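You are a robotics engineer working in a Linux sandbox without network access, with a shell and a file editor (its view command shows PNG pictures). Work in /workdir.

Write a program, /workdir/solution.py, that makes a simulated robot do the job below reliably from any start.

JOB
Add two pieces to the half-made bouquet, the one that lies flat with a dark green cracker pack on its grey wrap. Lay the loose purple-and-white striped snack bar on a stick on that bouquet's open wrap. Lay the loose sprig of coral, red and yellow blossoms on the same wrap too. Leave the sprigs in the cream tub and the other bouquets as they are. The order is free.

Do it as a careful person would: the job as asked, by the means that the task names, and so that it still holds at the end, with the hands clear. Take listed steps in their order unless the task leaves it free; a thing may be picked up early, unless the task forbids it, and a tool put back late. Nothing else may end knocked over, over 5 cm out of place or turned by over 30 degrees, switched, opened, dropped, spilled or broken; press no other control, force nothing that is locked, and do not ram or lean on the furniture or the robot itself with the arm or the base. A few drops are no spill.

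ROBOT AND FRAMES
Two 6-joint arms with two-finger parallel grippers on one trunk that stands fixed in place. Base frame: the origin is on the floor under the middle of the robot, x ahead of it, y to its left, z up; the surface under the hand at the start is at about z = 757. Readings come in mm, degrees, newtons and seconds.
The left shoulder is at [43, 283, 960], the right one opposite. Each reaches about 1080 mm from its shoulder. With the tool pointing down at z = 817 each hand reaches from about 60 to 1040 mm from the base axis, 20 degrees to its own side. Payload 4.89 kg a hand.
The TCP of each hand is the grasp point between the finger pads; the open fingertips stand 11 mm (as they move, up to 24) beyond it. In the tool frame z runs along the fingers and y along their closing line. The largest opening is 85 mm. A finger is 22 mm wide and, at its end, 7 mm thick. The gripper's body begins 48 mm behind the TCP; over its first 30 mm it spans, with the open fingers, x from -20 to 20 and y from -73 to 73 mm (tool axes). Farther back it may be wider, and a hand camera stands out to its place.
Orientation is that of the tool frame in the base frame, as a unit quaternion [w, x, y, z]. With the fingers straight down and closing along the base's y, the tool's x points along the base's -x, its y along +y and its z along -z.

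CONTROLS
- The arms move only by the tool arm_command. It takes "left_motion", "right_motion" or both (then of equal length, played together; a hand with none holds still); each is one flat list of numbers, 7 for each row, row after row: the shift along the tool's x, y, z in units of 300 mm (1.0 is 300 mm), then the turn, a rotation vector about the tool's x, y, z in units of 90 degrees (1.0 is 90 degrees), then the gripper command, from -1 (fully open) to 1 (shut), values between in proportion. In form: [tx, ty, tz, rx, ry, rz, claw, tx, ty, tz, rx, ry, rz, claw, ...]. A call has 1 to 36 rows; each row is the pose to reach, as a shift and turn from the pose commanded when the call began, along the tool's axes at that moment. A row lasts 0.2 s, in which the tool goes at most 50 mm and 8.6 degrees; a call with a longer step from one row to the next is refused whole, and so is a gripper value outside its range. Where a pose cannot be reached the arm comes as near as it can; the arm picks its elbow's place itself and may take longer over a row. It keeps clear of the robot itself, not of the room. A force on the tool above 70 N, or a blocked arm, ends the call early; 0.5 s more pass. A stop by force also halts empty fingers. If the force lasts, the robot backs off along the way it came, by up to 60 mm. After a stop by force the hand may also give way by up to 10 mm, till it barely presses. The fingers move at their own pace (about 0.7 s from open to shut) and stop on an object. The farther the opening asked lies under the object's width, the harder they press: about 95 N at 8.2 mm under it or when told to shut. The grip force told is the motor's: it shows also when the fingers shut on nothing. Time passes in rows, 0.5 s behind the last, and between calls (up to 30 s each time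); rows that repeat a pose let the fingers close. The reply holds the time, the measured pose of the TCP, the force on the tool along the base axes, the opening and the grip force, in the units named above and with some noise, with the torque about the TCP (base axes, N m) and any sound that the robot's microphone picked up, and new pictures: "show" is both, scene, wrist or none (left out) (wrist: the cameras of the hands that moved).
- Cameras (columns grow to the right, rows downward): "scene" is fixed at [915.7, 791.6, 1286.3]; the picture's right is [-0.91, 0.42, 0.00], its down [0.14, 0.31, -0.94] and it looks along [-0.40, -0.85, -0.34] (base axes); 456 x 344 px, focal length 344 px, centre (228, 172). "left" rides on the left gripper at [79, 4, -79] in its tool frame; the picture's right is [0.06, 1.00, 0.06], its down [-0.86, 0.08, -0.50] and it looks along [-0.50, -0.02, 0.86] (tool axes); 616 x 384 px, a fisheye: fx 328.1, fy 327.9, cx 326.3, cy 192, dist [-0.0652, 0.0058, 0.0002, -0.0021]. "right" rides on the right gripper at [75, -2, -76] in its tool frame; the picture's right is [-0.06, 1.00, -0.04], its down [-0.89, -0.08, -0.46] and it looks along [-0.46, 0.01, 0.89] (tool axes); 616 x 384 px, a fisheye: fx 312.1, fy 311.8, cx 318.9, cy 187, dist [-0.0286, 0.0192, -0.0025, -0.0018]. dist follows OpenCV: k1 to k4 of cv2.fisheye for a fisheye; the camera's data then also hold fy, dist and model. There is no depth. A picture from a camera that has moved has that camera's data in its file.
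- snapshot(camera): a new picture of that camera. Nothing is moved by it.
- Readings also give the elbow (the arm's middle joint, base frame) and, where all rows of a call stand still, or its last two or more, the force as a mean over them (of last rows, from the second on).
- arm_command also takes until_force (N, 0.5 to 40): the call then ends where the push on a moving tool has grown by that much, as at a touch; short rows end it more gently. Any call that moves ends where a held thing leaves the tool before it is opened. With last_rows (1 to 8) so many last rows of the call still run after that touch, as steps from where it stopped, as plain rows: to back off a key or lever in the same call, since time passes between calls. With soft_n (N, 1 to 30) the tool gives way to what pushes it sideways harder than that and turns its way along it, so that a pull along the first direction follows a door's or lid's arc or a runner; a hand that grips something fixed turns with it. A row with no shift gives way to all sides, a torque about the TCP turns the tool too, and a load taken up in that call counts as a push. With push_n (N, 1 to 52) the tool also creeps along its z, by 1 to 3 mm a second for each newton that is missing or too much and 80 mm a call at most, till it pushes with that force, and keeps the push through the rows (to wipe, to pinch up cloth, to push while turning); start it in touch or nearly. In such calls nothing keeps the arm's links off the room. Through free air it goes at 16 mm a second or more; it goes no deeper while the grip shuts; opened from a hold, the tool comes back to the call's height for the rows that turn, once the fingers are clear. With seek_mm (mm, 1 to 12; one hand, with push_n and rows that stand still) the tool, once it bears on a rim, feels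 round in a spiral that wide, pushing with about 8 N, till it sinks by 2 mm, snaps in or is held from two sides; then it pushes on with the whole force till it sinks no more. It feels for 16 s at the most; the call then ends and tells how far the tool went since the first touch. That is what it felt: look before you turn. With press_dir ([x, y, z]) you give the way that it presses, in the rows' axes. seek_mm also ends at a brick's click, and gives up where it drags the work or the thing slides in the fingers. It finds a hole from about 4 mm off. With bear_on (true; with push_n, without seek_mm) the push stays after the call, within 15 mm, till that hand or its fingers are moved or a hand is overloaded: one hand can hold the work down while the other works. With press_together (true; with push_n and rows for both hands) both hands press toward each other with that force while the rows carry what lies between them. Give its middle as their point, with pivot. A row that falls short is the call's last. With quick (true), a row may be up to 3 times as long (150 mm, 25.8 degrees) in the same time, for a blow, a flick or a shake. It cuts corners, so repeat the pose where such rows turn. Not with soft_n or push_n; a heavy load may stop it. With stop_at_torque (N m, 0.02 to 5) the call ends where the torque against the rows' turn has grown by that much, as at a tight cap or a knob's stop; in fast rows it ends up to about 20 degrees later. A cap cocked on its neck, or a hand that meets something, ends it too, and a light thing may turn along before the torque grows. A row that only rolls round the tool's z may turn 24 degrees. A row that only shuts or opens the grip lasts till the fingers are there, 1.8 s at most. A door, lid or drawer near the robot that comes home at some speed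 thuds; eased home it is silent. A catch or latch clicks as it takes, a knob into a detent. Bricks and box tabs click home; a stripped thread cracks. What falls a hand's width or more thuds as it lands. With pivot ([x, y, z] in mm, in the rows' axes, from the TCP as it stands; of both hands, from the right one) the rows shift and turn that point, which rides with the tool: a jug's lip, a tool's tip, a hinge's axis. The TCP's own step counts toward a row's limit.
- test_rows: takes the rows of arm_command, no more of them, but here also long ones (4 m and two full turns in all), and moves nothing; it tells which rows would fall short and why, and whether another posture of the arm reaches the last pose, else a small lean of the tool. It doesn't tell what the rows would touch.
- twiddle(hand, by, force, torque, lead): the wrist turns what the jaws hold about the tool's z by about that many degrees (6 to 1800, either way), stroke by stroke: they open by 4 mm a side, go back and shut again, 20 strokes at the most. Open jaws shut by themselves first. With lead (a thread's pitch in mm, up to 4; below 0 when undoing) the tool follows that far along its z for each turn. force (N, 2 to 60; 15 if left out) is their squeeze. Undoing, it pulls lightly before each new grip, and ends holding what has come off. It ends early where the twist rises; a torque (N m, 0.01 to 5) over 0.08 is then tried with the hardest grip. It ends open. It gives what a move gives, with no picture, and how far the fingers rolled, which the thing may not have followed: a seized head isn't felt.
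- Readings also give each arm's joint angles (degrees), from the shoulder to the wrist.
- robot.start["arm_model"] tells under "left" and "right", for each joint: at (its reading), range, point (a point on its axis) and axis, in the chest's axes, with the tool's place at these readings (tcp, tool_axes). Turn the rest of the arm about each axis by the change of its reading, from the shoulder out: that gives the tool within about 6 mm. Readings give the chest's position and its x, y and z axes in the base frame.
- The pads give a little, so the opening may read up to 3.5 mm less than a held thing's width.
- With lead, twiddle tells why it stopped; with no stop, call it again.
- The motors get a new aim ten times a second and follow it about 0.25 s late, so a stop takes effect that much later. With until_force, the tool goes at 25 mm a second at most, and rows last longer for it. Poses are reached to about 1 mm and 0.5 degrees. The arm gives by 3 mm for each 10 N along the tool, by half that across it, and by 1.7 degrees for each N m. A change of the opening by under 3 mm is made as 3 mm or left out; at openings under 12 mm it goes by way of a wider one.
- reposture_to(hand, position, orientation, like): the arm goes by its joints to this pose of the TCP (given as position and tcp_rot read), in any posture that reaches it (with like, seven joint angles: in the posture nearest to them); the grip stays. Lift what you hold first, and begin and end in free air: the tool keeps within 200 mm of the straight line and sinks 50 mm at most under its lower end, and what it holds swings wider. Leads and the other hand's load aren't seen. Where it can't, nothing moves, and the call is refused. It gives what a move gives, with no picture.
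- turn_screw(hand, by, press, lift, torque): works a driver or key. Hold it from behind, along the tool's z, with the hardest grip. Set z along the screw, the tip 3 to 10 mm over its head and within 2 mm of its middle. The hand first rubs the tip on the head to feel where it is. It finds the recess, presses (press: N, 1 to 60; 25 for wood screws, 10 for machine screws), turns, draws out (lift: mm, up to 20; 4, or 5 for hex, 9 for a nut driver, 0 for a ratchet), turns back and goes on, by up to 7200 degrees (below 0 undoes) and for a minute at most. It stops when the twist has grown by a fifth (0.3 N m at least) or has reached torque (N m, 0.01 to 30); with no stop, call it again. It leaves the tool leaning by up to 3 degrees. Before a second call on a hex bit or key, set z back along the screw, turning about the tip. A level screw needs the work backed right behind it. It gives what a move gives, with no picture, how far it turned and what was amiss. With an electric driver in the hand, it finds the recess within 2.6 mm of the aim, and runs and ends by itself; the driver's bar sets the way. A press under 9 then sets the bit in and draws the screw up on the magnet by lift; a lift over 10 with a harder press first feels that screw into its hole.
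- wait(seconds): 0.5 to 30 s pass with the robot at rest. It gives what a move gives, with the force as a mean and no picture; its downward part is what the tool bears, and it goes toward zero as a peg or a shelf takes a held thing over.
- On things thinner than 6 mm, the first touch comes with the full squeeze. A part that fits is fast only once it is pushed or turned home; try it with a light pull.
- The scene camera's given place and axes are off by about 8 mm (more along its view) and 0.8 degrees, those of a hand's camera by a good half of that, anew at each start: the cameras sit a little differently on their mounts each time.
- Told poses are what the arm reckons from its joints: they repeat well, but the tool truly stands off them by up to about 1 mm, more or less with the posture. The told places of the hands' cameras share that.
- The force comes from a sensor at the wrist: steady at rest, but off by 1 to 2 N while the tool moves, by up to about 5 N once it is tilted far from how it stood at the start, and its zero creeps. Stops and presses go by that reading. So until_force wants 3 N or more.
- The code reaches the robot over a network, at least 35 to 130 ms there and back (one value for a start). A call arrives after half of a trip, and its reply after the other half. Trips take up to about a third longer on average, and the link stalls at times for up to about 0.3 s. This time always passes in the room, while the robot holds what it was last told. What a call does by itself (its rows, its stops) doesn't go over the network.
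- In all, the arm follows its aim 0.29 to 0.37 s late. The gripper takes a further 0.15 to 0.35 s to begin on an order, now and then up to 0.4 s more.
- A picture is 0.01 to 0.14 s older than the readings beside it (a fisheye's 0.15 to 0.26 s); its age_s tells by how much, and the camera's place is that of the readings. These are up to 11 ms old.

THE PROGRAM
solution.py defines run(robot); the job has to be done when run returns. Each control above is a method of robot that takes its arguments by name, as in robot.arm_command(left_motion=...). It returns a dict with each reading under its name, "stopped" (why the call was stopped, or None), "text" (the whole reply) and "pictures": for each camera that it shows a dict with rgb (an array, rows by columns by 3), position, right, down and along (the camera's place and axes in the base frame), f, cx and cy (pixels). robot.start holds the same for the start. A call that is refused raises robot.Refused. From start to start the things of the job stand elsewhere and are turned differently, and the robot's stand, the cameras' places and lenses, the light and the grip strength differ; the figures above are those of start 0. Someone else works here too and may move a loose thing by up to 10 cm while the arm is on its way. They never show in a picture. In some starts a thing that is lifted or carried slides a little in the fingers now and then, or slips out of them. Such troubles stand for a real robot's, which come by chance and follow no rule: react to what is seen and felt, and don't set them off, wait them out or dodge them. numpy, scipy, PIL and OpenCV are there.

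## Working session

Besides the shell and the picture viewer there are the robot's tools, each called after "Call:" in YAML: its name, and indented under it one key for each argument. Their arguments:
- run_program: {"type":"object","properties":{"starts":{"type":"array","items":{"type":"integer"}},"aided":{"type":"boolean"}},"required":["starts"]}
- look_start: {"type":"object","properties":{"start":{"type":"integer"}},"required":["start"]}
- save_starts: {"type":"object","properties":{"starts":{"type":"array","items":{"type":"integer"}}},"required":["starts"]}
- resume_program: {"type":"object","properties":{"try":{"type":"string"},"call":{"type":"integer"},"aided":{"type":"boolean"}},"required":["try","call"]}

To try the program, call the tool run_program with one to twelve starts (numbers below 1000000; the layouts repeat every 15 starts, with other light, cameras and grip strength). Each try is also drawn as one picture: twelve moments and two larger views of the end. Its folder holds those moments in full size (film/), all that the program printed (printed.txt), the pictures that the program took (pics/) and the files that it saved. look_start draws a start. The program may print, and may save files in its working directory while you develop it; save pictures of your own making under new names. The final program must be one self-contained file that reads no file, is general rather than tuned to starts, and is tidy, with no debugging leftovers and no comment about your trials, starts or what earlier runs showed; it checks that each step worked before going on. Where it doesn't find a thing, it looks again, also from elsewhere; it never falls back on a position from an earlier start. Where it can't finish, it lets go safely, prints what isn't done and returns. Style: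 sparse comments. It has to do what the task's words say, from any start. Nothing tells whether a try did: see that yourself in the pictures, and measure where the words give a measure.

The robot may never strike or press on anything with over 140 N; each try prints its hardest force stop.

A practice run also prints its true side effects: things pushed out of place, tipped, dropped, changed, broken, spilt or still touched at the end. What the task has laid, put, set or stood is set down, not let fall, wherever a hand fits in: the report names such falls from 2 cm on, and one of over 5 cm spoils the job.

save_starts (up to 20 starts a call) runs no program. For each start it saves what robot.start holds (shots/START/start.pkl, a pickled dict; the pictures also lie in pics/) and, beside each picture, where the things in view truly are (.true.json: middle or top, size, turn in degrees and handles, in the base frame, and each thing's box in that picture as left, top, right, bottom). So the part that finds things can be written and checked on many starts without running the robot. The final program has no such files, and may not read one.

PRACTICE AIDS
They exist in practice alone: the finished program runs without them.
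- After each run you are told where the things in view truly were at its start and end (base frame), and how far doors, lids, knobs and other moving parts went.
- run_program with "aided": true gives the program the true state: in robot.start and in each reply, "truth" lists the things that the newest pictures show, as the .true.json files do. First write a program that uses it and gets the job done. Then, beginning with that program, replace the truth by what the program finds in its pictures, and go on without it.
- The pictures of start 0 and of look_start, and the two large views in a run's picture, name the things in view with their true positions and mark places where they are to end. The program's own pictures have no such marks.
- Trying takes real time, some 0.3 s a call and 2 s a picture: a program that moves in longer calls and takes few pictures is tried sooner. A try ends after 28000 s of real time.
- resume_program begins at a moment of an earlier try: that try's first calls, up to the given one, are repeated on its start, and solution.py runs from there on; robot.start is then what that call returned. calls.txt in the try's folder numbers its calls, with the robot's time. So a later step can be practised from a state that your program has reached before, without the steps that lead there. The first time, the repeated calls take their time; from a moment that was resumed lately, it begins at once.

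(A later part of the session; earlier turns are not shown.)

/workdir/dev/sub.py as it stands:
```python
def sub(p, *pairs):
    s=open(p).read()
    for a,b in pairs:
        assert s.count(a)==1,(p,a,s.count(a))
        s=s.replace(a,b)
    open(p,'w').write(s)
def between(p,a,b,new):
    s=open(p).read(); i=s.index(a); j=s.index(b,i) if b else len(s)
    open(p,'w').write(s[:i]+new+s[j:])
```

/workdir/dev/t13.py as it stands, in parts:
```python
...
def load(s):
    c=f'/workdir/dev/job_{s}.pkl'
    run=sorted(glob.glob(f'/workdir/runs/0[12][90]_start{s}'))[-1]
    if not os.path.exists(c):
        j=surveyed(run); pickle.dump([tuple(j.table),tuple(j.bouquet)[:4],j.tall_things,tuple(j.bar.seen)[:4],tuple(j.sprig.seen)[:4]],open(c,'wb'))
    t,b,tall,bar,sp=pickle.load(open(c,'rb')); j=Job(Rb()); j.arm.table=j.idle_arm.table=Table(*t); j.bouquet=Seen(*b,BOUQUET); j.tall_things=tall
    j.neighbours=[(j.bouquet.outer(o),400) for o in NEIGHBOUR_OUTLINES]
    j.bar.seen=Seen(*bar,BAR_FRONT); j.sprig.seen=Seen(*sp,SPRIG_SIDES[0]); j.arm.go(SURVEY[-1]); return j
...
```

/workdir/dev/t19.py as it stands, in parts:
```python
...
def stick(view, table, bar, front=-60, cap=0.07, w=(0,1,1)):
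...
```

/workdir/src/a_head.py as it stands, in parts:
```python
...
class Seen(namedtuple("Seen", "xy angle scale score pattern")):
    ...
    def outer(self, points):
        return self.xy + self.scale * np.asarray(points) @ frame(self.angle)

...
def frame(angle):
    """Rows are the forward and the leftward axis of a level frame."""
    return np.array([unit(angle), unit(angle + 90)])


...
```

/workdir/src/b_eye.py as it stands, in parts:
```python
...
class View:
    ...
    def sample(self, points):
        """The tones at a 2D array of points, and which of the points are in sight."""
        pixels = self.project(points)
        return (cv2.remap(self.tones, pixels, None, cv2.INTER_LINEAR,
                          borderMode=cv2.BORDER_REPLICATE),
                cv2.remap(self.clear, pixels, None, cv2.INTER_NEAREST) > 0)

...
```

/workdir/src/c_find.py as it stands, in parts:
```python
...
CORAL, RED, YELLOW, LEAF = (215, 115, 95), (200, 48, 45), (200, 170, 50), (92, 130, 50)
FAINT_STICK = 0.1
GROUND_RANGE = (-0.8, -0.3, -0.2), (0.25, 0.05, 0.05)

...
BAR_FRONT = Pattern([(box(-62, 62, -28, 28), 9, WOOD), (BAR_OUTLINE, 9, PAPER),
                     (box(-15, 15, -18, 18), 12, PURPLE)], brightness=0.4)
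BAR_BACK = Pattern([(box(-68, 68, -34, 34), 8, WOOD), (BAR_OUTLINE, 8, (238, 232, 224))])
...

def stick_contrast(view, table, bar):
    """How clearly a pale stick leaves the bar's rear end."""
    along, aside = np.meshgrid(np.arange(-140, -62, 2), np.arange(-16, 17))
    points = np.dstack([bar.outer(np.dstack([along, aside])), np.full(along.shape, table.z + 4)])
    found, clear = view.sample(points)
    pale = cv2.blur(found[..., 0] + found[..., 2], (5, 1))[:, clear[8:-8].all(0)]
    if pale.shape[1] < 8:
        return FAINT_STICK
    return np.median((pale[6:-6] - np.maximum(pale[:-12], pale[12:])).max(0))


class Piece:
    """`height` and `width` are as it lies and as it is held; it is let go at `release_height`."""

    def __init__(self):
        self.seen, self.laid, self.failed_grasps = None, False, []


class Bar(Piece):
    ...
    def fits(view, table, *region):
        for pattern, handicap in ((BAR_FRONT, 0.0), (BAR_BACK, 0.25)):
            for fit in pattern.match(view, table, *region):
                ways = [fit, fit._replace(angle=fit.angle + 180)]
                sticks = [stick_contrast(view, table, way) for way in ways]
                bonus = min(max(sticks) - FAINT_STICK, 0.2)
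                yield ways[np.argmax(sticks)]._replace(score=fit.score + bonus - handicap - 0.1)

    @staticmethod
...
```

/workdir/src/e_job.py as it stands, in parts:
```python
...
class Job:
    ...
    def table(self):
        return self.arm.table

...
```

```bash
cd /workdir && cat src/e_job.py
```

```text
# --------------------------------------------------------------- the job

PARK = Pose(400, -620, 1280, 180, 0)
SURVEY = [Pose(450, -200, 1075, 180, 25), Pose(450, 220, 1075, 160, 25),
          Pose(600, 0, 1050, 100, 0), Pose(560, -100, 1000, 60, 45), Pose(800, -60, 1020, 40, 30)]

# Heights of the fingertips above the table.
CARRY_HEIGHT, HOVER_HEIGHT, LOOK_HEIGHT = 40, 115, 160
SAG = 16  # room under a held piece, which may slide in the fingers

# The lane that leads past the tub to the wrap, in the bouquet's frame.
LANE_END = (-80, -5)
LANE_ENTRIES = [LANE_END, (-220, -10), (-340, -20), (-340, 10), (-440, -15), (-450, 20),
                (-300, 30), (-380, 50)]

BARE_MIDDLE = box(200, 640, -220, 340)
MIDDLE_SPOTS = list(product((310, 380, 450, 520), (-110, -40, 30, 100)))

SURE, LIKELY, PLAUSIBLE = 0.64, 0.5, 0.42
EASY_SLACK = 35

# press: where the fingertips first set the piece level, if it needs that.
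Grasp = namedtuple("Grasp", "pose press head_first")


class Job:
    def __init__(self, robot):
        self.arm, self.idle_arm = Arm(robot, "right"), Arm(robot, "left")
        self.bar, self.sprig = self.pieces = Bar(), Sprig()
        self.bouquet = self.taken_from = None
        self.tall_things, self.neighbours, self.carry_height = [], [], CARRY_HEIGHT

    @property
    def table(self):
        return self.arm.table

    def look_from(self, pose):
        route = self.arm.route(pose)
        if route:
            self.arm.go(*route)
        return self.arm.look()

    def look_round(self, scale):
        """Pictures of the whole table, by which the working hand's camera is calibrated."""
        views = [self.look_from(self.arm.mirrored(pose)) for pose in SURVEY]
        self.arm.mount[:], z = calibrate(views)
        wood, clear = views[0].sample(grid((400, 0), z, 130, 4))
        self.arm.table = Table(z, np.median(wood[clear], 0), scale)
        return views

    @staticmethod
    def park(arm):
        route = arm.route(arm.mirrored(PARK))
        if not (route and arm.go(*route)):
            raise GiveUp(f"the {arm.side} arm could not be moved out of the way")

    def change_hands(self):
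        self.arm.rise_to(self.table.z + LOOK_HEIGHT)
        self.park(self.arm)
        self.arm, self.idle_arm = self.idle_arm, self.arm
        if not self.table:
            self.look_round(self.bouquet.scale)

    def survey(self):
        self.park(self.idle_arm)
        views = self.look_round(0.95)
        self.find_bouquet(views[-1])
        self.arm.table = self.table._replace(scale=self.bouquet.scale)
        self.neighbours = [(self.bouquet.outer(outline), 400) for outline in NEIGHBOUR_OUTLINES]
        cases = [fit for view in views for fit in CASE.match(view, self.table, view.origin[:2], 380)]
        beside = self.bouquet._replace(xy=self.bouquet.outer(TUB_BESIDE))
        tubs = [TUB.refine(view, self.table, beside) for view in views]
        for fits, outline, height in ((cases, CASE_OUTLINE, 80), (tubs, TUB_OUTLINE, 96)):
            seen = best_of(fits, 0.45)
            if seen:
                self.tall_things.append((seen.outer(outline), height * self.table.scale))
            else:
                self.carry_height = HOVER_HEIGHT
        for piece in self.pieces:
            self.find(piece, views, 380, SURE)

    def find_bouquet(self, view):
        elsewhere = (self.look_from(SURVEY[-1]._replace(x=820, y=y, heading=50))
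                     for y in (-200, 40))
        for view in chain([view], elsewhere):
            self.bouquet = best_of(BOUQUET.match(view, self.table, view.origin[:2], 380), 0.52)
            if self.bouquet:
                return
        raise GiveUp("the half-made bouquet was not found")

    def follow_bouquet(self, view):
        """True if the bouquet is seen about where it was; the pieces on it are left out."""
        for piece in self.pieces:
            if piece.seen:
                view.hide(np.insert(piece.seen.outer(piece.outline), 2, self.table.z + 22, axis=1))
        fits = [BOUQUET.refine(view, self.table, self.bouquet),
                *BOUQUET.match(view, self.table, self.bouquet.xy, 120)]
        fits = [fit for fit in fits if abs(signed(fit.angle - self.bouquet.angle)) < 50
                and (fit.score > 0.52 or np.linalg.norm(fit.xy - self.bouquet.xy) < 20)]
        seen = best_of(fits, 0.3)
        if seen:
            self.bouquet = seen._replace(scale=self.table.scale)
        return bool(seen)

    def may_be_loose(self, places):
        """Places in the tub, on the case and among the other bouquets are ruled out."""
        local = self.bouquet.inner(places)
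        free = (local[..., 0] < -80) | (depth_in(WRAP_OUTLINE, local) > -40)
        for outline, _ in self.tall_things:
            free &= depth_in(outline, places) < -5
        return free & (depth_in(HANDLE_OUTLINE, local) < 0)

    def find(self, piece, views, radius, least, centre=None):
        ground = self.table
        if centre is not None and depth_in(WRAP_OUTLINE, self.bouquet.inner(centre)) > 0:
            ground = ground._replace(z=ground.z + 14)
        fits = [fit for view in views for fit in piece.fits(
            view, ground, view.origin[:2] if centre is None else centre, radius, self.may_be_loose)]
        seen = best_of(fits, least)
        piece.seen = seen and seen._replace(scale=self.table.scale)
        return piece.seen

    def search(self, piece):
        """Looks under the hand, then everywhere; near the hand a poorer match will do at last."""
        self.arm.asked_gap = FULL_GAP
        self.arm.rise_to(self.table.z + LOOK_HEIGHT)
        here, views = self.arm.pose[:2], [self.arm.look()]
        if self.find(piece, views, 220, SURE):
            return True
        for pose in SURVEY[::-1]:
            views.append(self.look_from(self.arm.mirrored(pose)))
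            if self.find(piece, views[-1:], 380, SURE):
                return True
        return bool(self.find(piece, views, 150, LIKELY, here))

    def on_wrap(self, piece):
        if not piece.seen:
            return False
        return depth_in(WRAP_OUTLINE, self.bouquet.inner(piece.seen.outer(piece.core))).min() > 20

    def done(self, piece):
        return piece.laid and self.on_wrap(piece)

    def lies_left(self, piece):
        return piece.seen and piece.seen.xy[1] > 120 and self.bouquet.inner(piece.seen.xy)[1] > 150

    def over_bouquet(self, local, height, lean):
        pose = Pose(*self.bouquet.outer(local), self.table.z + height, self.bouquet.angle, lean)
        heading = max(signed(pose.heading) + 12, self.arm.posture(pose)[0] + 13)
        return pose._replace(heading=heading)

    def laying_pose(self, piece, head_first, lean):
        """The rank and the pose of the best spot that is in reach."""
        for rank, spot in enumerate(piece.spots(head_first)):
            pose = self.over_bouquet(spot, 10, lean)
            if self.arm.slack(pose, pose._replace(z=pose.z + 60)) > 0:
                return rank, pose
        return None, None

    def lift_needed(self, points, things, margin):
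        """How far each set of points has to rise to clear the things by the margin."""
        lifts = [(self.table.z + height + margin - points[..., 2])
                 * (depth_in(outline, points[..., :2]) > -margin) for outline, height in things]
        return np.max(lifts, (0, -1), initial=0)

    def grasps(self, piece):
        """The ways to take the piece and lay it, each with a cost for being less than ideal."""
        seen, lays = piece.seen, self.arm.side == "right"
        for head_first, lean in product((True, False), (30, 36, 42, 48)):
            rank = self.laying_pose(piece, head_first, lean)[0] if lays else 0
            if rank is None:
                continue
            for skew, shift in product((0, -12, 12), (0, 14, -14)):
                heading = seen.angle + skew + (0 if head_first else 180)
                pose, press = (Pose(*seen.outer(local), self.table.z, heading, lean)
                               for local in ((piece.grip_at + shift, 0), BAR_SEAM))
                failures = sum(max(apart(pose, failed._replace(lean=lean))) < 8
                               for failed in piece.failed_grasps)
                yield (Grasp(pose, press if seen.pattern is BAR_FRONT else None, head_first),
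                       220 * (lays and not head_first) + 20 * abs(skew) + 5 * abs(shift)
                       + 5 * lean + 12 * rank + 50 * failures)

    def choose_grasp(self, piece):
        """The best grasp that is in reach and has room, and the route to hover over it."""
        arm, options = self.arm, []
        least_slack = EASY_SLACK if arm.side == "right" and self.lies_left(piece) else 0
        for grasp, cost in self.grasps(piece):
            poses = [pose for pose in (grasp.pose, grasp.press) if pose]
            stops = [pose._replace(z=pose.z + up) for up in (HOVER_HEIGHT, -14) for pose in poses]
            roll, slack = arm.roll(grasp.pose), arm.slack(*stops)
            hand = np.vstack([hand_points(pose, piece.open_gap) for pose in poses])
            blocked = self.lift_needed(hand, self.tall_things + self.neighbours, 4)
            if (slack >= least_slack and blocked < 100
                    and all(abs(signed(arm.roll(pose))) > ROLL_MARGIN for pose in poses)):
                cost += ((roll / 20) ** 2 + 0.3 * abs(roll - arm.roll(arm.pose))
                         + 4 * max(EASY_SLACK - slack, 0) + 30 * blocked)
                options.append((cost, grasp, stops))
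        for _, grasp, stops in sorted(options):
            route = arm.route(*stops)
            if route:
                return grasp, route[:1 - len(stops)]
        return None, None

    def aim(self, piece):
        """Hovers over the piece until a close look agrees with the grasp."""
        self.arm.asked_gap = FULL_GAP
        self.arm.rise_to(self.table.z + HOVER_HEIGHT)
        for looks in range(5):
            grasp, route = self.choose_grasp(piece)
            if not grasp:
                return None
            shift, turn = apart(self.arm.pose, route[-1])
            if looks and shift < 15 and turn < 14:
                return grasp
            if not self.arm.go(*route):
                return None
            view = [self.arm.look()]
            if not (self.find(piece, view, 150, SURE, grasp.pose[:2])
                    or self.find(piece, view, 30, PLAUSIBLE, grasp.pose[:2])):
                return None
        return None

    def touch_down(self, pose):
        """Lowers the hand on the spot until it touches; returns the height of what it met."""
        arm = self.arm
        if not arm.go(pose._replace(z=arm.pose.z)):
            return None
        near = self.table.z + 30
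        if (arm.pose.z > near + 10 and arm.feel_down(near, 5)) or arm.feel_down(self.table.z - 22):
            return arm.pose.z + tip_rise(arm.gap, pose.lean)
        return None

    def level_bar(self, press):
        """The bar rocks on its stick; two fingertips on its rear seam set it level."""
        self.arm.jaws(19 * self.table.scale)
        self.touch_down(press)
        self.arm.go_to_height(self.arm.pose.z + 22, step=5)

    def grip(self, piece, grasp):
        """Feels for the ground, checks that the piece is between the jaws, and lifts it."""
        arm, pose, aimed = self.arm, grasp.pose, piece.seen
        if grasp.press:
            self.level_bar(grasp.press)
        arm.jaws(piece.open_gap)
        floor = self.touch_down(pose)
        if floor is None or floor > self.table.z + 30:
            piece.failed_grasps += [pose] * 2
            return False
        width = piece.width * self.table.scale
        among_clutter = np.linalg.norm(self.bouquet.inner(aimed.xy)) < 260
        arm.go_to_height(floor - tip_rise(width, pose.lean) + (3.5 if among_clutter else 1.0))

        if not self.find(piece, [arm.look()], 25, PLAUSIBLE, aimed.xy):
            return False
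        ahead, left = abs(aimed.inner(piece.seen.xy))
        if ahead > 14 or left > 9:
            return False
        self.taken_from = pose._replace(z=floor)
        arm.jaws(piece.first_gap * self.table.scale)
        seated = arm.squeeze(width - 10) and (piece is self.sprig or abs(arm.gap - width) < 5)
        if seated and arm.go_to_height(floor + 25, step=15) and arm.still_holds():
            piece.seen, piece.laid = None, False
            return True
        piece.failed_grasps.append(pose)
        return False

    def obstacles(self):
        pieces = [(piece.seen.outer(piece.outline), piece.height + 16 * self.on_wrap(piece))
                  for piece in self.pieces if piece.seen]
        return [*self.tall_things, *pieces, (self.bouquet.outer(WRAP_OUTLINE), 34),
                (self.bouquet.outer(HANDLE_OUTLINE), 39)]

    def sweep(self, piece, grasp, poses):
        """The corners of the hand and of the held piece at each of the poses."""
        held = np.subtract(piece.outline, (piece.grip_at, 0)) * (1 if grasp.head_first else -1)
        shape = np.vstack([hand_points(Pose(0, 0, 0, 0, grasp.pose.lean), self.arm.gap),
                           np.insert(self.table.scale * held, 2, -SAG, axis=1)])
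        poses = np.array(poses)
        turns = Rotation.from_euler("z", -poses[:, 3:4], degrees=True).as_matrix()
        return poses[:, None, :3] + shape @ turns

    def routes(self, entry, *rest):
        """Ways to the entry and on, which do their turning at different places."""
        start, entry = self.arm.unwound(self.arm.pose), self.arm.unwound(entry)
        yield [entry, *rest]
        for x, y in [start[:2], entry[:2], *MIDDLE_SPOTS]:
            before, half, after = (self.arm.within_roll(entry._replace(x=x, y=y, heading=heading))
                                   for heading in np.linspace(start.heading, entry.heading, 3))
            yield [half, entry, *rest]
            yield [before, after, entry, *rest]

    def carry(self, piece, grasp, routes):
        """Takes the roomiest route, as low as the things on the way allow."""
        arm, things, low = self.arm, self.obstacles(), self.table.z + self.carry_height

        def level(poses):
            return [pose._replace(z=low) for pose in poses]

        def crowding(route):
            points = self.sweep(piece, grasp, level(arm.line(route, 25, 8)))
            near = [np.clip(depth_in(outline, points[..., :2]) + 55, 0, 70) / 15
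                    * (points[..., 2] < self.table.z + height)
                    for outline, height in self.tall_things + self.neighbours]
            return np.sum(np.power(near, 4)) + np.sum(1 + self.lift_needed(points, things, 25) / 20)

        route = next(filter(arm.can_follow, sorted(map(level, routes), key=crowding)), None)
        if not route:
            return False
        poses = level(arm.line(route, 15, 5))
        lifts = maximum_filter1d(self.lift_needed(self.sweep(piece, grasp, poses), things, 14), 9)
        poses = [pose._replace(z=low + lift) for pose, lift in zip(poses, lifts)]
        return arm.rise_to(poses[0].z - 20) and arm.go(*poses) and arm.still_holds()

    def bring(self, piece, grasp):
        """Carries the piece over its spot on the wrap."""
        arm, lean = self.arm, grasp.pose.lean
        end = self.over_bouquet(LANE_END, 0, lean)
        routes = [route for entry in LANE_ENTRIES
                  for route in self.routes(self.over_bouquet(entry, 0, lean), end)]
        if not self.carry(piece, grasp, routes):
            return False
        for height in (0, HOVER_HEIGHT):
            if not arm.rise_to(self.table.z + height):
                return False
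            view = arm.look()
            held = self.sweep(piece, grasp, [arm.pose])[0, -len(piece.outline):]
            view.hide(held + (0, 0, SAG + piece.height))
            if self.follow_bouquet(view):
                break
        spot = self.laying_pose(piece, grasp.head_first, lean)[1]
        return arm.still_holds() and spot and self.carry(piece, grasp, [[spot]])

    def free_spot(self, piece, grasp):
        """The pose in the table's bare middle that leaves the most room round the held piece."""
        def room(pose):
            points = self.sweep(piece, grasp, [pose])[0, -len(piece.outline):, :2]
            nearest = max(depth_in(outline, points).max() for outline, _ in self.obstacles())
            return min(-nearest, depth_in(BARE_MIDDLE, points).min(), self.arm.slack(pose))

        held = self.arm.unwound(grasp.pose)
        return max((self.arm.within_roll(held._replace(x=x, y=y)) for x, y in MIDDLE_SPOTS),
                   key=room)

    def set_down(self, gap, lowest=-8):
        """Lowers what is held to that height, or until it touches, and lets go."""
        arm = self.arm
        if arm.pose.z < self.table.z + 50 or not arm.feel_down(self.table.z + 40, 5):
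            arm.feel_down(self.table.z + lowest)
        for wider in (10, 20, FULL_GAP):  # rising between, so as not to drag the wrap along
            arm.jaws(min(arm.gap + wider, gap))
            arm.go_to_height(arm.pose.z + 6, step=4)
        arm.go_to_height(arm.pose.z + 40, step=15)

    def put_back(self):
        """Frees the hand, leaving what it holds where that was taken."""
        arm = self.arm
        if arm.holds() and apart(arm.pose, self.taken_from)[0] > 12:
            hover = self.taken_from._replace(z=self.table.z + HOVER_HEIGHT + SAG)
            if np.linalg.norm(np.subtract(arm.pose[:2], hover[:2])) > 12 and arm.rise_to(hover.z):
                arm.go(*(arm.route(hover) or [arm.pose]))
            if arm.holds():
                self.set_down(70)
        if arm.asked_gap < 60:
            arm.jaws(60)

    def lay(self, piece, grasp):
        arm, where = self.arm, self.arm.pose[:2]
        if piece is self.sprig and grasp.head_first and arm.feel_down(self.table.z + 27):
            # It hangs head down, and will topple forward.
            ahead, left = self.bouquet.inner(where)
            arm.go_to_height(arm.pose.z + 15, step=10)
            arm.go(self.over_bouquet((min(ahead, -24), left), arm.pose.z - self.table.z,
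                                     grasp.pose.lean), step=10)
        self.set_down(piece.open_gap - 8, piece.release_height * self.table.scale)
        piece.laid = True
        self.inspect(piece, where)

    def inspect(self, laid, where):
        """Looks where the pieces on the bouquet have come to rest."""
        self.arm.asked_gap = FULL_GAP
        self.arm.rise_to(self.table.z + HOVER_HEIGHT)
        view = self.look_from(self.over_bouquet((-90, 0), LOOK_HEIGHT, 40))
        for piece in self.pieces:
            if piece is laid or self.on_wrap(piece):
                centre = where if piece is laid else piece.seen.xy
                if not self.find(piece, [view], 110, SURE, centre):
                    self.find(piece, [view], 45, PLAUSIBLE, centre)
        self.follow_bouquet(view)

    def pass_over(self, piece):
        """The left hand sets the piece down within easy reach of the right one."""
        self.change_hands()
        grasp = self.aim(piece)
        if (grasp and self.grip(piece, grasp)
                and self.carry(piece, grasp, self.routes(self.free_spot(piece, grasp)))):
            self.set_down(piece.open_gap)
        else:
            self.put_back()
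        self.search(piece)
        self.change_hands()

    def attempt(self, piece):
        grasp = self.aim(piece)
        if not grasp:
            if self.lies_left(piece):
                self.pass_over(piece)
        elif self.grip(piece, grasp) and self.bring(piece, grasp):
            self.lay(piece, grasp)
        else:
            self.put_back()

    def withdraw(self):
        self.put_back()
        if self.table:
            self.arm.rise_to(self.table.z + LOOK_HEIGHT)
            self.arm.go(*(self.arm.route(self.arm.mirrored(SURVEY[-1])) or [self.arm.pose]))


def run(robot):
    job = Job(robot)
    try:
        job.survey()
        for piece in job.pieces * 3:
            for _ in range(4):
                if job.done(piece) or not (piece.seen or job.search(piece)) or job.done(piece):
                    break
                job.attempt(piece)
    except (GiveUp, robot.Refused) as reason:
        print("Stopped:", reason)
    job.withdraw()
    for piece in job.pieces:
        if not job.on_wrap(piece):
            print(f"Not done: the {piece.name} was not seen on the bouquet's wrap.")
```

```bash
cd /workdir && cat dev/hook.py; cat dev/t19.py; cat dev/t18.py; cat dev/x2.py; cat dev/sub.py; ls dev; ls -d runs/* 2>/dev/null | tail -5; ls
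```

```text
import pickle as _pk, sys as _sys
_n = [0]; _T = {}
def _fmt(r):
    if isinstance(r, Seen): return '(%d %d a%d s%.2f)' % (*r.xy, signed(r.angle), r.score) + ('B' if r.pattern is BAR_BACK else '')
    if isinstance(r, Grasp): return '(h%d l%d %s)' % (r.pose.heading % 360, r.pose.lean, 'nat' if r.head_first else 'rev')
    return '%.1f' % r if isinstance(r, float) else str(r)[:1]
_look = Arm.look
def _saving(self):
    z = self.table.z if self.table else 730; v = _look(self); _n[0] += 1
    for st in (self.robot.start, self.state)[_n[0] > 1:]:
        for x in st.get('truth') or []: _T[x['name']] = x
    f = _sys._getframe(1); tag = f.f_code.co_name
    if tag == 'look_from': tag = f.f_back.f_code.co_name.strip('<>')
    _pk.dump(dict(pic=v.picture, position=self.measured()[0], axes=v.axes, gap=self.gap, truth=dict(_T), z0=z), open(f'v{_n[0]:02d}_{tag}.pkl', 'wb'))
    return v
Arm.look = _saving
def _wrap(name, extra):
    f = getattr(Job, name)
    def g(self, *a, **k):
        r = f(self, *a, **k); print(extra(self, r, *a), end='\n' if name in ('attempt', 'survey') else ' '); return r
    setattr(Job, name, g)
_why = lambda j, r: '' if r else '[t%d %s %s]' % (j.arm.state['clock'], np.int32(j.arm.pose), (j.arm.state['stopped'] or '')[30:60])
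_wrap('survey', lambda j, r: 'z%.1f S%.2f bq%s tall%d' % (j.table.z, j.table.scale, _fmt(j.bouquet), len(j.tall_things)))
_wrap('find', lambda j, r, p, *a: p.name[-3:] + _fmt(r))
_wrap('follow_bouquet', lambda j, r, *a: 'bq' + (_fmt(j.bouquet) if r else 'NONE'))
_wrap('aim', lambda j, r, *a: 'aim' + _fmt(r) + _why(j, r))
_wrap('touch_down', lambda j, r, *a: 'touch' + _fmt(r and float(r - j.table.z)))
_wrap('grip', lambda j, r, *a: 'grip%s %.0fmm %.0fN' % (_why(j, r), j.arm.gap, j.arm.state[j.arm.side + '_finger_force']))
_wrap('bring', lambda j, r, *a: 'bring%s %.0fmm %.0fN' % (_why(j, r), j.arm.gap, j.arm.state['right_finger_force']))
_wrap('change_hands', lambda j, r: '<%s z%.1f>' % (j.arm.side, j.table.z))
_wrap('attempt', lambda j, r, p: '=> ' + (str(np.int32(j.bouquet.inner(p.seen.xy))) if p.seen else '-'))

_feel = Arm.feel_down
def _feeling(self, *a, **k):
    r = _feel(self, *a, **k); f = _sys._getframe(1)
    if f.f_code.co_name in ('set_down', 'lay'): print('down%s%.0f' % (str(r)[0], self.pose.z - f.f_locals['self'].table.z), end=' ')
    return r
Arm.feel_down = _feeling
exec(open('/workdir/dev/replay.py').read())
def stick(view, table, bar, front=-60, cap=0.07, w=(0,1,1)):
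    along, aside = np.meshgrid(np.arange(-156, front, 3), np.arange(-22, 23))
    points = np.dstack([bar.outer(np.dstack([along, aside])), np.full(along.shape, table.z + 6)])
    found, clear = view.sample(points)
    tan = cv2.blur(found @ np.float32(w), (3, 1))
    ridge = np.clip((tan[6:-6] - np.maximum(tan[:-12], tan[12:])) / cap, 0, 1)
    ridge[:, ~clear[14:-14].all(0)] = 0.4
    ends = np.array(list(product(range(len(ridge)), repeat=2)))
    lines = np.int32(np.linspace(*ends.T, ridge.shape[1]).T + 0.5)
    return ridge[lines, np.arange(ridge.shape[1])].mean(1).max()
R=[];V={}
for c in sorted(glob.glob('dev/cand_*.pkl')):
    for f,n,fit,tb,m,t,ok,loc in pickle.load(open(c,'rb')):
        if f not in V: d=pickle.load(open(f,'rb')); V={f:View(d['pic'],d['position'],d['axes'],d['gap'],m,tb[0])}
        s=Seen(*fit,(BAR_FRONT,BAR_BACK)[n]); tb=Table(*tb)
        if not ok or s.score<0.3: continue
        c0=np.array(t['centre'][:2])+54*tb.scale*unit(t['yaw']+90); flipped='2003' in f and int(f.split('/')[-1][1:3])>=16
        if flipped: c0=np.array([821,-92])+47*unit(219)
        dist=np.linalg.norm(s.xy-c0); true=dist<16
        if 16<=dist<60: continue
        ways=[s,s._replace(angle=s.angle+180)]
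        if true and abs(signed(s.angle-(219 if flipped else t['yaw']+90)))>90: ways=ways[::-1]
        old=[stick_contrast(V[f],tb,w) for w in ways]; new=[stick(V[f],tb,w,(-60,6)[n]) for w in ways]
        cls=('flip' if flipped else 'wrap' if np.linalg.norm(loc)<100 else 'table') if true else 'false'
        R.append((cls,n,s.score,*old,*new,f[14:-4],np.int32(loc)))
for cls in ('table','wrap','flip','false'):
    for n in (0,1):
        A=[r for r in R if r[:2]==(cls,n)]
        if not A: continue
        X=np.array([r[2:7] for r in A]); print(cls,n,len(A),*[np.round(np.percentile(X[:,k],[0,10,50,90,100]),2) for k in (0,1,3,4)], 'wrongdir',(X[:,2]>X[:,1]).sum(),(X[:,4]>X[:,3]).sum())
        if cls=='false':
            for r in sorted(A,key=lambda r:-r[2]-0.5*max(r[5:7]))[:10]: print('    ',np.round(r[2:7],2),*r[7:])
        if cls=='flip':
            for r in A: print('    ',np.round(r[2:7],2),*r[7:])
# collects bar candidates of stored views, with labels
exec(open('/workdir/dev/replay.py').read())
for run in sys.argv[1:]:
    j=surveyed('/workdir/runs/'+run); fs=sorted(glob.glob('/workdir/runs/'+run+'/v*.pkl')); out=[]
    for k,(f,d) in enumerate(zip(fs,j.D)):
        if d['pic']['f']!=j.D[0]['pic']['f'] or k>28: continue
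        tag=f.split('/')[-1][4:-4]
        if tag in('bring',) or (tag in('aim','grip') and k>7): continue
        v=View(d['pic'],d['position'],d['axes'],d['gap'],j.arm.mount,j.table.z); t=d['truth'].get('coconut bar on a stick')
        tb=j.table._replace(z=j.table.z+14*(tag=='inspect'))
        for n,p in enumerate((BAR_FRONT,BAR_BACK)):
            for fit in p.match(v,tb,v.origin[:2],380,j.may_be_loose):
                out.append((f,n,tuple(fit)[:4],tuple(tb),j.arm.mount.copy(),t,bool(j.may_be_loose(fit.xy)),j.bouquet.inner(fit.xy)))
    pickle.dump(out,open(f'/workdir/dev/cand_{run}.pkl','wb'))

def trial(robot, job, plan):
    arm, p = job.arm, job.sprig; S = job.table.scale; n = [0]
    def show(tag):
        s = robot.snapshot(camera="right"); t = [t for t in s["truth"] if t["name"].startswith("coral")]
        pose = arm.pose
        if tag == "up": cv2.imwrite("x%d.png" % n[0], s["pictures"]["right"]["rgb"][..., ::-1]); n[0] += 1
        out = "g%.1f %dN" % (arm.gap / S, arm.grip_force)
        if t:
            t = t[0]; rel = frame(pose.heading) @ (np.array(t["centre"][:2]) - pose[:2]) / S
            out += " (%d %d %d y%d t%d)" % (*rel, t["centre"][2] - pose.z, signed(t["yaw"] - pose.heading), t["tilt"])
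        print(out, end=" | ")
    for at, turn, up, final in plan:
        arm.asked_gap = 85; job.search(p)
        pose = Pose(*p.seen.outer((at, 0)), job.table.z, p.seen.angle + turn, 30)
        arm.go(*arm.route(pose._replace(z=pose.z + 60)))
        job.find(p, [arm.look()], 100, 0.5, pose[:2])
        pose = Pose(*p.seen.outer((at, 0)), job.table.z, p.seen.angle + turn, 30)
        floor = job.touch_down(pose)
        arm.go_to_height(arm.pose.z + up)
        print(at, turn, up, final, "side", SPRIG_SIDES.index(p.seen.pattern), "%.2f" % p.seen.score, end=" ")
        arm.jaws(final * S + 3.1 * 8); log = []
        for _ in range(8):
            arm.jaws(arm.asked_gap - 3.1); fz = arm.state["right_wrist_force"][2]
            if arm.grip_force > 3 or abs(fz) > 3: log.append("%d:%d/%d" % (arm.gap, arm.grip_force, fz))
            if abs(fz) > 40: break
        print(*log[-2:], end=" ")
        show("shut")
        arm.go_to_height(floor + 20, step=15); show("up"); here = arm.pose
        if arm.holds():
            arm.go(here._replace(y=here.y + 140, heading=here.heading + (30 if arm.roll(here) < 180 else -30)), here); arm.state = robot.wait(seconds=4); show("")
        print()
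        if arm.holds(): job.set_down(85)
        else: arm.jaws(70)
        p.seen = None
def sub(p, *pairs):
    s=open(p).read()
    for a,b in pairs:
        assert s.count(a)==1,(p,a,s.count(a))
        s=s.replace(a,b)
    open(p,'w').write(s)
def between(p,a,b,new):
    s=open(p).read(); i=s.index(a); j=s.index(b,i) if b else len(s)
    open(p,'w').write(s[:i]+new+s[j:])
aid1.py
base0.py
bq_mean.npy
cal_011_start0.npy
cal_011_start1.npy
cal_011_start2.npy
cal_011_start3.npy
cal_011_start4.npy
cal_011_start9.npy
cal_018_start0.npy
cal_018_start13.npy
cal_018_start14.npy
cal_018_start2.npy
cal_018_start5.npy
cal_018_start8.npy
cam.py
cand_030_start1021.pkl
cand_030_start1037.pkl
cand_030_start1053.pkl
cand_030_start8.pkl
cand_031_start2000.pkl
cand_031_start2001.pkl
cand_031_start2003.pkl
cand_031_start2004.pkl
cand_031_start2005.pkl
cand_031_start2006.pkl
cand_031_start2007.pkl
cand_031_start2008.pkl
cand_031_start2009.pkl
cloud.npy
data.py
ex1.py
ex10.py
ex11.py
ex12.py
ex13.py
ex2.py
ex3.py
ex4.py
ex5.py
ex6.py
ex7.py
ex8.py
ex9.py
exhead.py
exhead2.py
hook.py
job_0.pkl
job_1.pkl
job_10.pkl
job_11.pkl
job_12.pkl
job_13.pkl
job_14.pkl
job_2.pkl
job_3.pkl
job_4.pkl
job_5.pkl
job_6.pkl
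job_7.pkl
job_8.pkl
job_9.pkl
kin.py
mos.py
out.pkl
replay.py
sprig_pts.npy
st2002.py
st8.py
state.py
sub.py
t1.py
t10.py
t11.py
t12.py
t13.py
t14.py
t15.py
t16.py
t17.py
t18.py
t19.py
t2.py
t3.py
t4.py
t5.py
t6.py
t7.py
t8.py
t9.py
x1.py
x2.py
xh.py
runs/031_start8
runs/032_start2002
runs/033_start2002
runs/034_start2002
runs/035_start2002
dev
m_right.png
m_scene.png
pics
runs
shots
solution.py
src
start0
summ.py
t.png
```

```bash
cd /workdir && cat dev/replay.py && cat >> dev/t19.py <<'EOF'
pickle.dump(R,open('dev/R19.pkl','wb'))
EOF
python3 dev/t19.py | grep -v '^    ' ; cat > dev/t20.py <<'EOF'
import pickle,numpy as np
R=pickle.load(open('dev/R19.pkl','rb'))
for k,h0,h1 in ((0.5,0.4,0.55),(0.6,0.45,0.65),(0.6,0.5,0.68),(0.7,0.55,0.78)):
    print('k',k,h0,h1)
    for cls in ('table','wrap','flip','false'):
        for n in (0,1):
            A=[r for r in R if r[:2]==(cls,n)]
            if A: print('  ',cls,n,len(A),np.round(np.percentile([r[2]+k*max(r[5:7])-(h0,h1)[n] for r in A],[0,10,50,90,100]),2))
print([ (np.round(r[2:7],2),r[7]) for r in R if r[:2]==('table',0) and r[5]<0.7])
EOF
python3 dev/t20.py
```

```text
import os; os.environ['OMP_NUM_THREADS']='1'
import glob,pickle,sys,time
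for f in sorted(glob.glob('/workdir/src/*.py')): exec(open(f).read())
class Rb:
    Refused=KeyError
    def __init__(s): s.start=pickle.load(open('/workdir/shots/2/start.pkl','rb')); s.s=dict(s.start,stopped=None)
    def arm_command(s,until_force=None,**k):
        (n,m),=k.items();h=n[:-7];m=np.reshape(m,(-1,7));R=Rotation.from_quat(np.roll(s.s[h+'_tcp_rot'],-1))
        d=np.diff(np.vstack([np.zeros(7),m]),axis=0);rr=Rotation.from_rotvec(np.vstack([np.zeros(3),m[:,3:6]*90]),degrees=True)
        assert np.linalg.norm(d[:,:3],axis=1).max()*300<50 and np.degrees((rr[:-1].inv()*rr[1:]).magnitude()).max()<8.6 and len(m)<=36
        s.s=dict(s.s,stopped=None);P=s.s[h+'_position']+R.apply(m[:,:3]*300);s.s[h+'_position']=P[-1];s.s[h+'_tcp_rot']=np.roll((R*rr[-1]).as_quat(),1)
        g=(1-m[-1,6])*42.5;s.s[h+'_finger_gap']=g+11*(g<35);s.s[h+'_finger_force']=50*(g<35)
        return s.s
    def wait(s,seconds): return s.s
    def test_rows(s,**k): return {'text':'every row is in reach'}
def surveyed(run):
    D=[pickle.load(open(f,'rb')) for f in sorted(glob.glob(run+'/v*.pkl'))]; it=iter(D)
    Arm.look=lambda s:(lambda d:View(d['pic'],d['position'],d['axes'],d['gap'],s.mount,d['z0']))(next(it))
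    j=Job(Rb()); j.survey(); j.D=D; return j
table 0 60 [0.66 0.79 0.93 0.95 0.96] [0.1  0.17 0.37 0.52 0.64] [0.4  0.52 1.   1.   1.  ] [0.01 0.02 0.14 0.4  0.59] wrongdir 0 1
table 1 90 [0.41 0.71 0.87 0.94 0.95] [0.1  0.27 0.38 0.53 0.63] [0.24 0.46 0.65 0.67 0.73] [0.01 0.02 0.06 0.25 0.4 ] wrongdir 0 0
wrap 0 24 [0.63 0.79 0.81 0.84 0.85] [0.04 0.05 0.09 0.15 0.16] [0.99 1.   1.   1.   1.  ] [0.   0.01 0.07 0.3  0.41] wrongdir 0 0
wrap 1 2 [0.7  0.71 0.72 0.73 0.74] [0.12 0.13 0.15 0.17 0.17] [0.7  0.7  0.71 0.73 0.73] [0.03 0.03 0.03 0.04 0.04] wrongdir 0 0
flip 0 3 [0.54 0.54 0.55 0.56 0.56] [0.01 0.01 0.01 0.02 0.02] [1. 1. 1. 1. 1.] [0.08 0.1  0.17 0.17 0.17] wrongdir 3 0
flip 1 6 [0.77 0.77 0.8  0.82 0.82] [0.   0.   0.01 0.01 0.01] [0.32 0.64 0.98 1.   1.  ] [0.08 0.11 0.19 0.24 0.26] wrongdir 6 0
false 0 218 [0.31 0.45 0.55 0.65 0.78] [-0.07 -0.    0.03  0.1   0.48] [0.   0.02 0.19 0.4  0.62] [0.   0.02 0.14 0.4  0.66] wrongdir 80 97
false 1 250 [0.32 0.6  0.71 0.81 0.88] [-0.09 -0.    0.01  0.1   0.17] [0.01 0.02 0.16 0.35 0.48] [0.   0.02 0.13 0.33 0.54] wrongdir 116 106
k 0.5 0.4 0.55
   table 0 60 [0.47 0.68 0.99 1.05 1.06]
   table 1 90 [0.05 0.45 0.62 0.72 0.73]
   wrap 0 24 [0.73 0.89 0.91 0.94 0.95]
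   wrap 1 2 [0.5  0.51 0.53 0.55 0.55]
   flip 0 3 [0.64 0.64 0.65 0.66 0.66]
   flip 1 6 [0.38 0.56 0.74 0.75 0.76]
   false 0 218 [-0.03  0.14  0.31  0.44  0.59]
   false 1 250 [-0.06  0.16  0.28  0.38  0.46]
k 0.6 0.45 0.65
   table 0 60 [0.46 0.69 1.03 1.1  1.11]
   table 1 90 [-0.01  0.41  0.58  0.69  0.7 ]
   wrap 0 24 [0.78 0.94 0.96 0.99 1.  ]
   wrap 1 2 [0.47 0.48 0.5  0.52 0.52]
   flip 0 3 [0.69 0.69 0.7  0.71 0.71]
   flip 1 6 [0.32 0.52 0.74 0.75 0.76]
   false 0 218 [-0.07  0.11  0.28  0.43  0.6 ]
   false 1 250 [-0.12  0.08  0.21  0.3   0.39]
k 0.6 0.5 0.68
   table 0 60 [0.41 0.64 0.98 1.05 1.06]
   table 1 90 [-0.04  0.38  0.55  0.66  0.67]
   wrap 0 24 [0.73 0.89 0.91 0.94 0.95]
   wrap 1 2 [0.44 0.45 0.47 0.49 0.49]
   flip 0 3 [0.64 0.64 0.65 0.66 0.66]
   flip 1 6 [0.29 0.49 0.71 0.72 0.73]
   false 0 218 [-0.12  0.06  0.23  0.38  0.55]
   false 1 250 [-0.15  0.05  0.18  0.27  0.36]
k 0.7 0.55 0.78
   table 0 60 [0.4  0.64 1.03 1.1  1.11]
   table 1 90 [-0.1   0.34  0.51  0.62  0.63]
   wrap 0 24 [0.78 0.94 0.96 0.99 1.  ]
   wrap 1 2 [0.41 0.42 0.44 0.46 0.47]
   flip 0 3 [0.69 0.69 0.7  0.71 0.71]
   flip 1 6 [0.22 0.46 0.71 0.72 0.73]
   false 0 218 [-0.16  0.02  0.2   0.37  0.56]
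   false 1 250 [-0.22 -0.04  0.1   0.21  0.28]
[(array([0.95, 0.4 , 0.04, 0.57, 0.08]), '030_start1021/v06_aim'), (array([0.69, 0.1 , 0.03, 0.4 , 0.08]), '030_start1021/v07_grip'), (array([0.79, 0.1 , 0.  , 0.4 , 0.08]), '030_start1053/v05_look_round'), (array([0.66, 0.1 , 0.03, 0.42, 0.26]), '030_start1053/v07_grip'), (array([0.82, 0.41, 0.02, 0.53, 0.04]), '031_start2001/v08_search'), (array([0.87, 0.1 , 0.01, 0.4 , 0.18]), '031_start2004/v03_look_round'), (array([ 0.93,  0.56, -0.  ,  0.66,  0.05]), '031_start2005/v06_aim'), (array([0.79, 0.1 , 0.03, 0.4 , 0.48]), '031_start2006/v07_grip'), (array([ 0.93,  0.22, -0.  ,  0.63,  0.17]), '031_start2008/v01_look_round'), (array([0.92, 0.33, 0.01, 0.62, 0.06]), '031_start2008/v06_aim'), (array([0.92, 0.33, 0.  , 0.62, 0.06]), '031_start2008/v06_aim'), (array([0.72, 0.1 , 0.01, 0.4 , 0.13]), '031_start2008/v07_grip')]
```

```bash
cd /workdir && cat > /tmp/e1.py <<'EOF'
exec(open('dev/sub.py').read())
between('src/c_find.py','def stick_contrast','class Piece:','''def stick_evidence(view, table, bar, front):
    """From 0 to 1: how much of a straight tan line runs back from `front` in the bar's frame."""
    along, aside = np.meshgrid(np.arange(-156, front, 3), np.arange(-22, 23))
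    points = np.dstack([bar.outer(np.dstack([along, aside])), np.full(along.shape, table.z + 6)])
    found, clear = view.sample(points)
    tan = cv2.blur(found[..., 1] + found[..., 2], (3, 1))
    ridge = np.clip((tan[6:-6] - np.maximum(tan[:-12], tan[12:])) / STICK_CONTRAST, 0, 1)
    ridge[:, ~clear[14:-14].all(0)] = 0.5
    ends = np.transpose(list(product(range(len(ridge)), repeat=2)))
    lines = np.int32(np.linspace(*ends, ridge.shape[1]).T + 0.5)
    return ridge[lines, np.arange(ridge.shape[1])].mean(1).max()


''')
sub('src/c_find.py',('FAINT_STICK = 0.1\n','STICK_CONTRAST = 0.07\n'),
('''        for pattern, handicap in ((BAR_FRONT, 0.0), (BAR_BACK, 0.25)):
''','''        for pattern, stick_end, handicap in ((BAR_FRONT, -60, 0.45), (BAR_BACK, 6, 0.62)):
'''),
('''[stick_contrast(view, table, way) for way in ways]
                bonus = min(max(sticks) - FAINT_STICK, 0.2)
                yield ways[np.argmax(sticks)]._replace(score=fit.score + bonus - handicap - 0.1)
''','''[stick_evidence(view, table, way, stick_end) for way in ways]
                score = fit.score + 0.6 * max(sticks) - handicap
                yield ways[np.argmax(sticks)]._replace(score=score)
'''))
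s=open('dev/t19.py').read()
s=s.replace('old=[stick_contrast(V[f],tb,w) for w in ways]; new=[stick(V[f],tb,w,(-60,6)[n]) for w in ways]','old=[0,0]; new=[stick_evidence(V[f],tb,w,(-60,6)[n]) for w in ways]').replace('-0.5*max','-0.6*max')
open('dev/t19.py','w').write(s)
EOF
python3 /tmp/e1.py && python3 dev/t19.py | tail -24
```

```text
     [0.82 0.   0.   0.98 0.21] 031_start2003/v29_search [-136   22]
     [0.78 0.   0.   1.   0.27] 031_start2003/v29_search [-117   31]
false 0 218 [0.31 0.45 0.55 0.65 0.78] [0. 0. 0. 0. 0.] [0.   0.02 0.19 0.5  0.67] [0.   0.02 0.15 0.5  0.66] wrongdir 0 97
     [0.7  0.   0.   0.44 0.59] 031_start2001/v05_look_round [-119 -129]
     [0.73 0.   0.   0.5  0.01] 030_start1053/v04_look_round [-119   -6]
     [0.67 0.   0.   0.53 0.18] 031_start2008/v09_inspect [-131  -56]
     [0.69 0.   0.   0.5  0.34] 031_start2008/v13_inspect [-111  -17]
     [0.69 0.   0.   0.5  0.06] 031_start2004/v13_inspect [-113   -5]
     [0.69 0.   0.   0.49 0.33] 030_start1053/v04_look_round [-150   36]
     [0.68 0.   0.   0.5  0.35] 030_start8/v04_look_round [-117 -130]
     [0.65 0.   0.   0.23 0.5 ] 031_start2003/v04_look_round [-335  -88]
     [0.65 0.   0.   0.06 0.5 ] 030_start1021/v01_look_round [-338  -83]
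     [0.65 0.   0.   0.5  0.36] 031_start2008/v09_inspect [-114   -8]
false 1 250 [0.32 0.6  0.71 0.81 0.88] [0. 0. 0. 0. 0.] [0.01 0.02 0.18 0.43 0.51] [0.   0.02 0.14 0.39 0.59] wrongdir 0 105
     [0.79 0.   0.   0.1  0.47] 031_start2003/v05_look_round [-144 -158]
     [0.78 0.   0.   0.4  0.47] 030_start1021/v15_inspect [-132  -42]
     [0.78 0.   0.   0.47 0.14] 031_start2009/v05_look_round [-175  -20]
     [0.83 0.   0.   0.32 0.38] 031_start2003/v29_search [-165  -47]
     [0.75 0.   0.   0.02 0.48] 030_start1053/v08_search [-162  421]
     [0.87 0.   0.   0.28 0.11] 031_start2005/v06_aim [-622  627]
     [0.68 0.   0.   0.02 0.59] 031_start2001/v05_look_round [-131 -180]
     [0.74 0.   0.   0.47 0.16] 030_start1021/v04_look_round [-180  -16]
     [0.81 0.   0.   0.37 0.31] 031_start2003/v28_inspect [-162  -45]
     [0.75 0.   0.   0.38 0.46] 030_start1021/v09_inspect [-131  -43]
```

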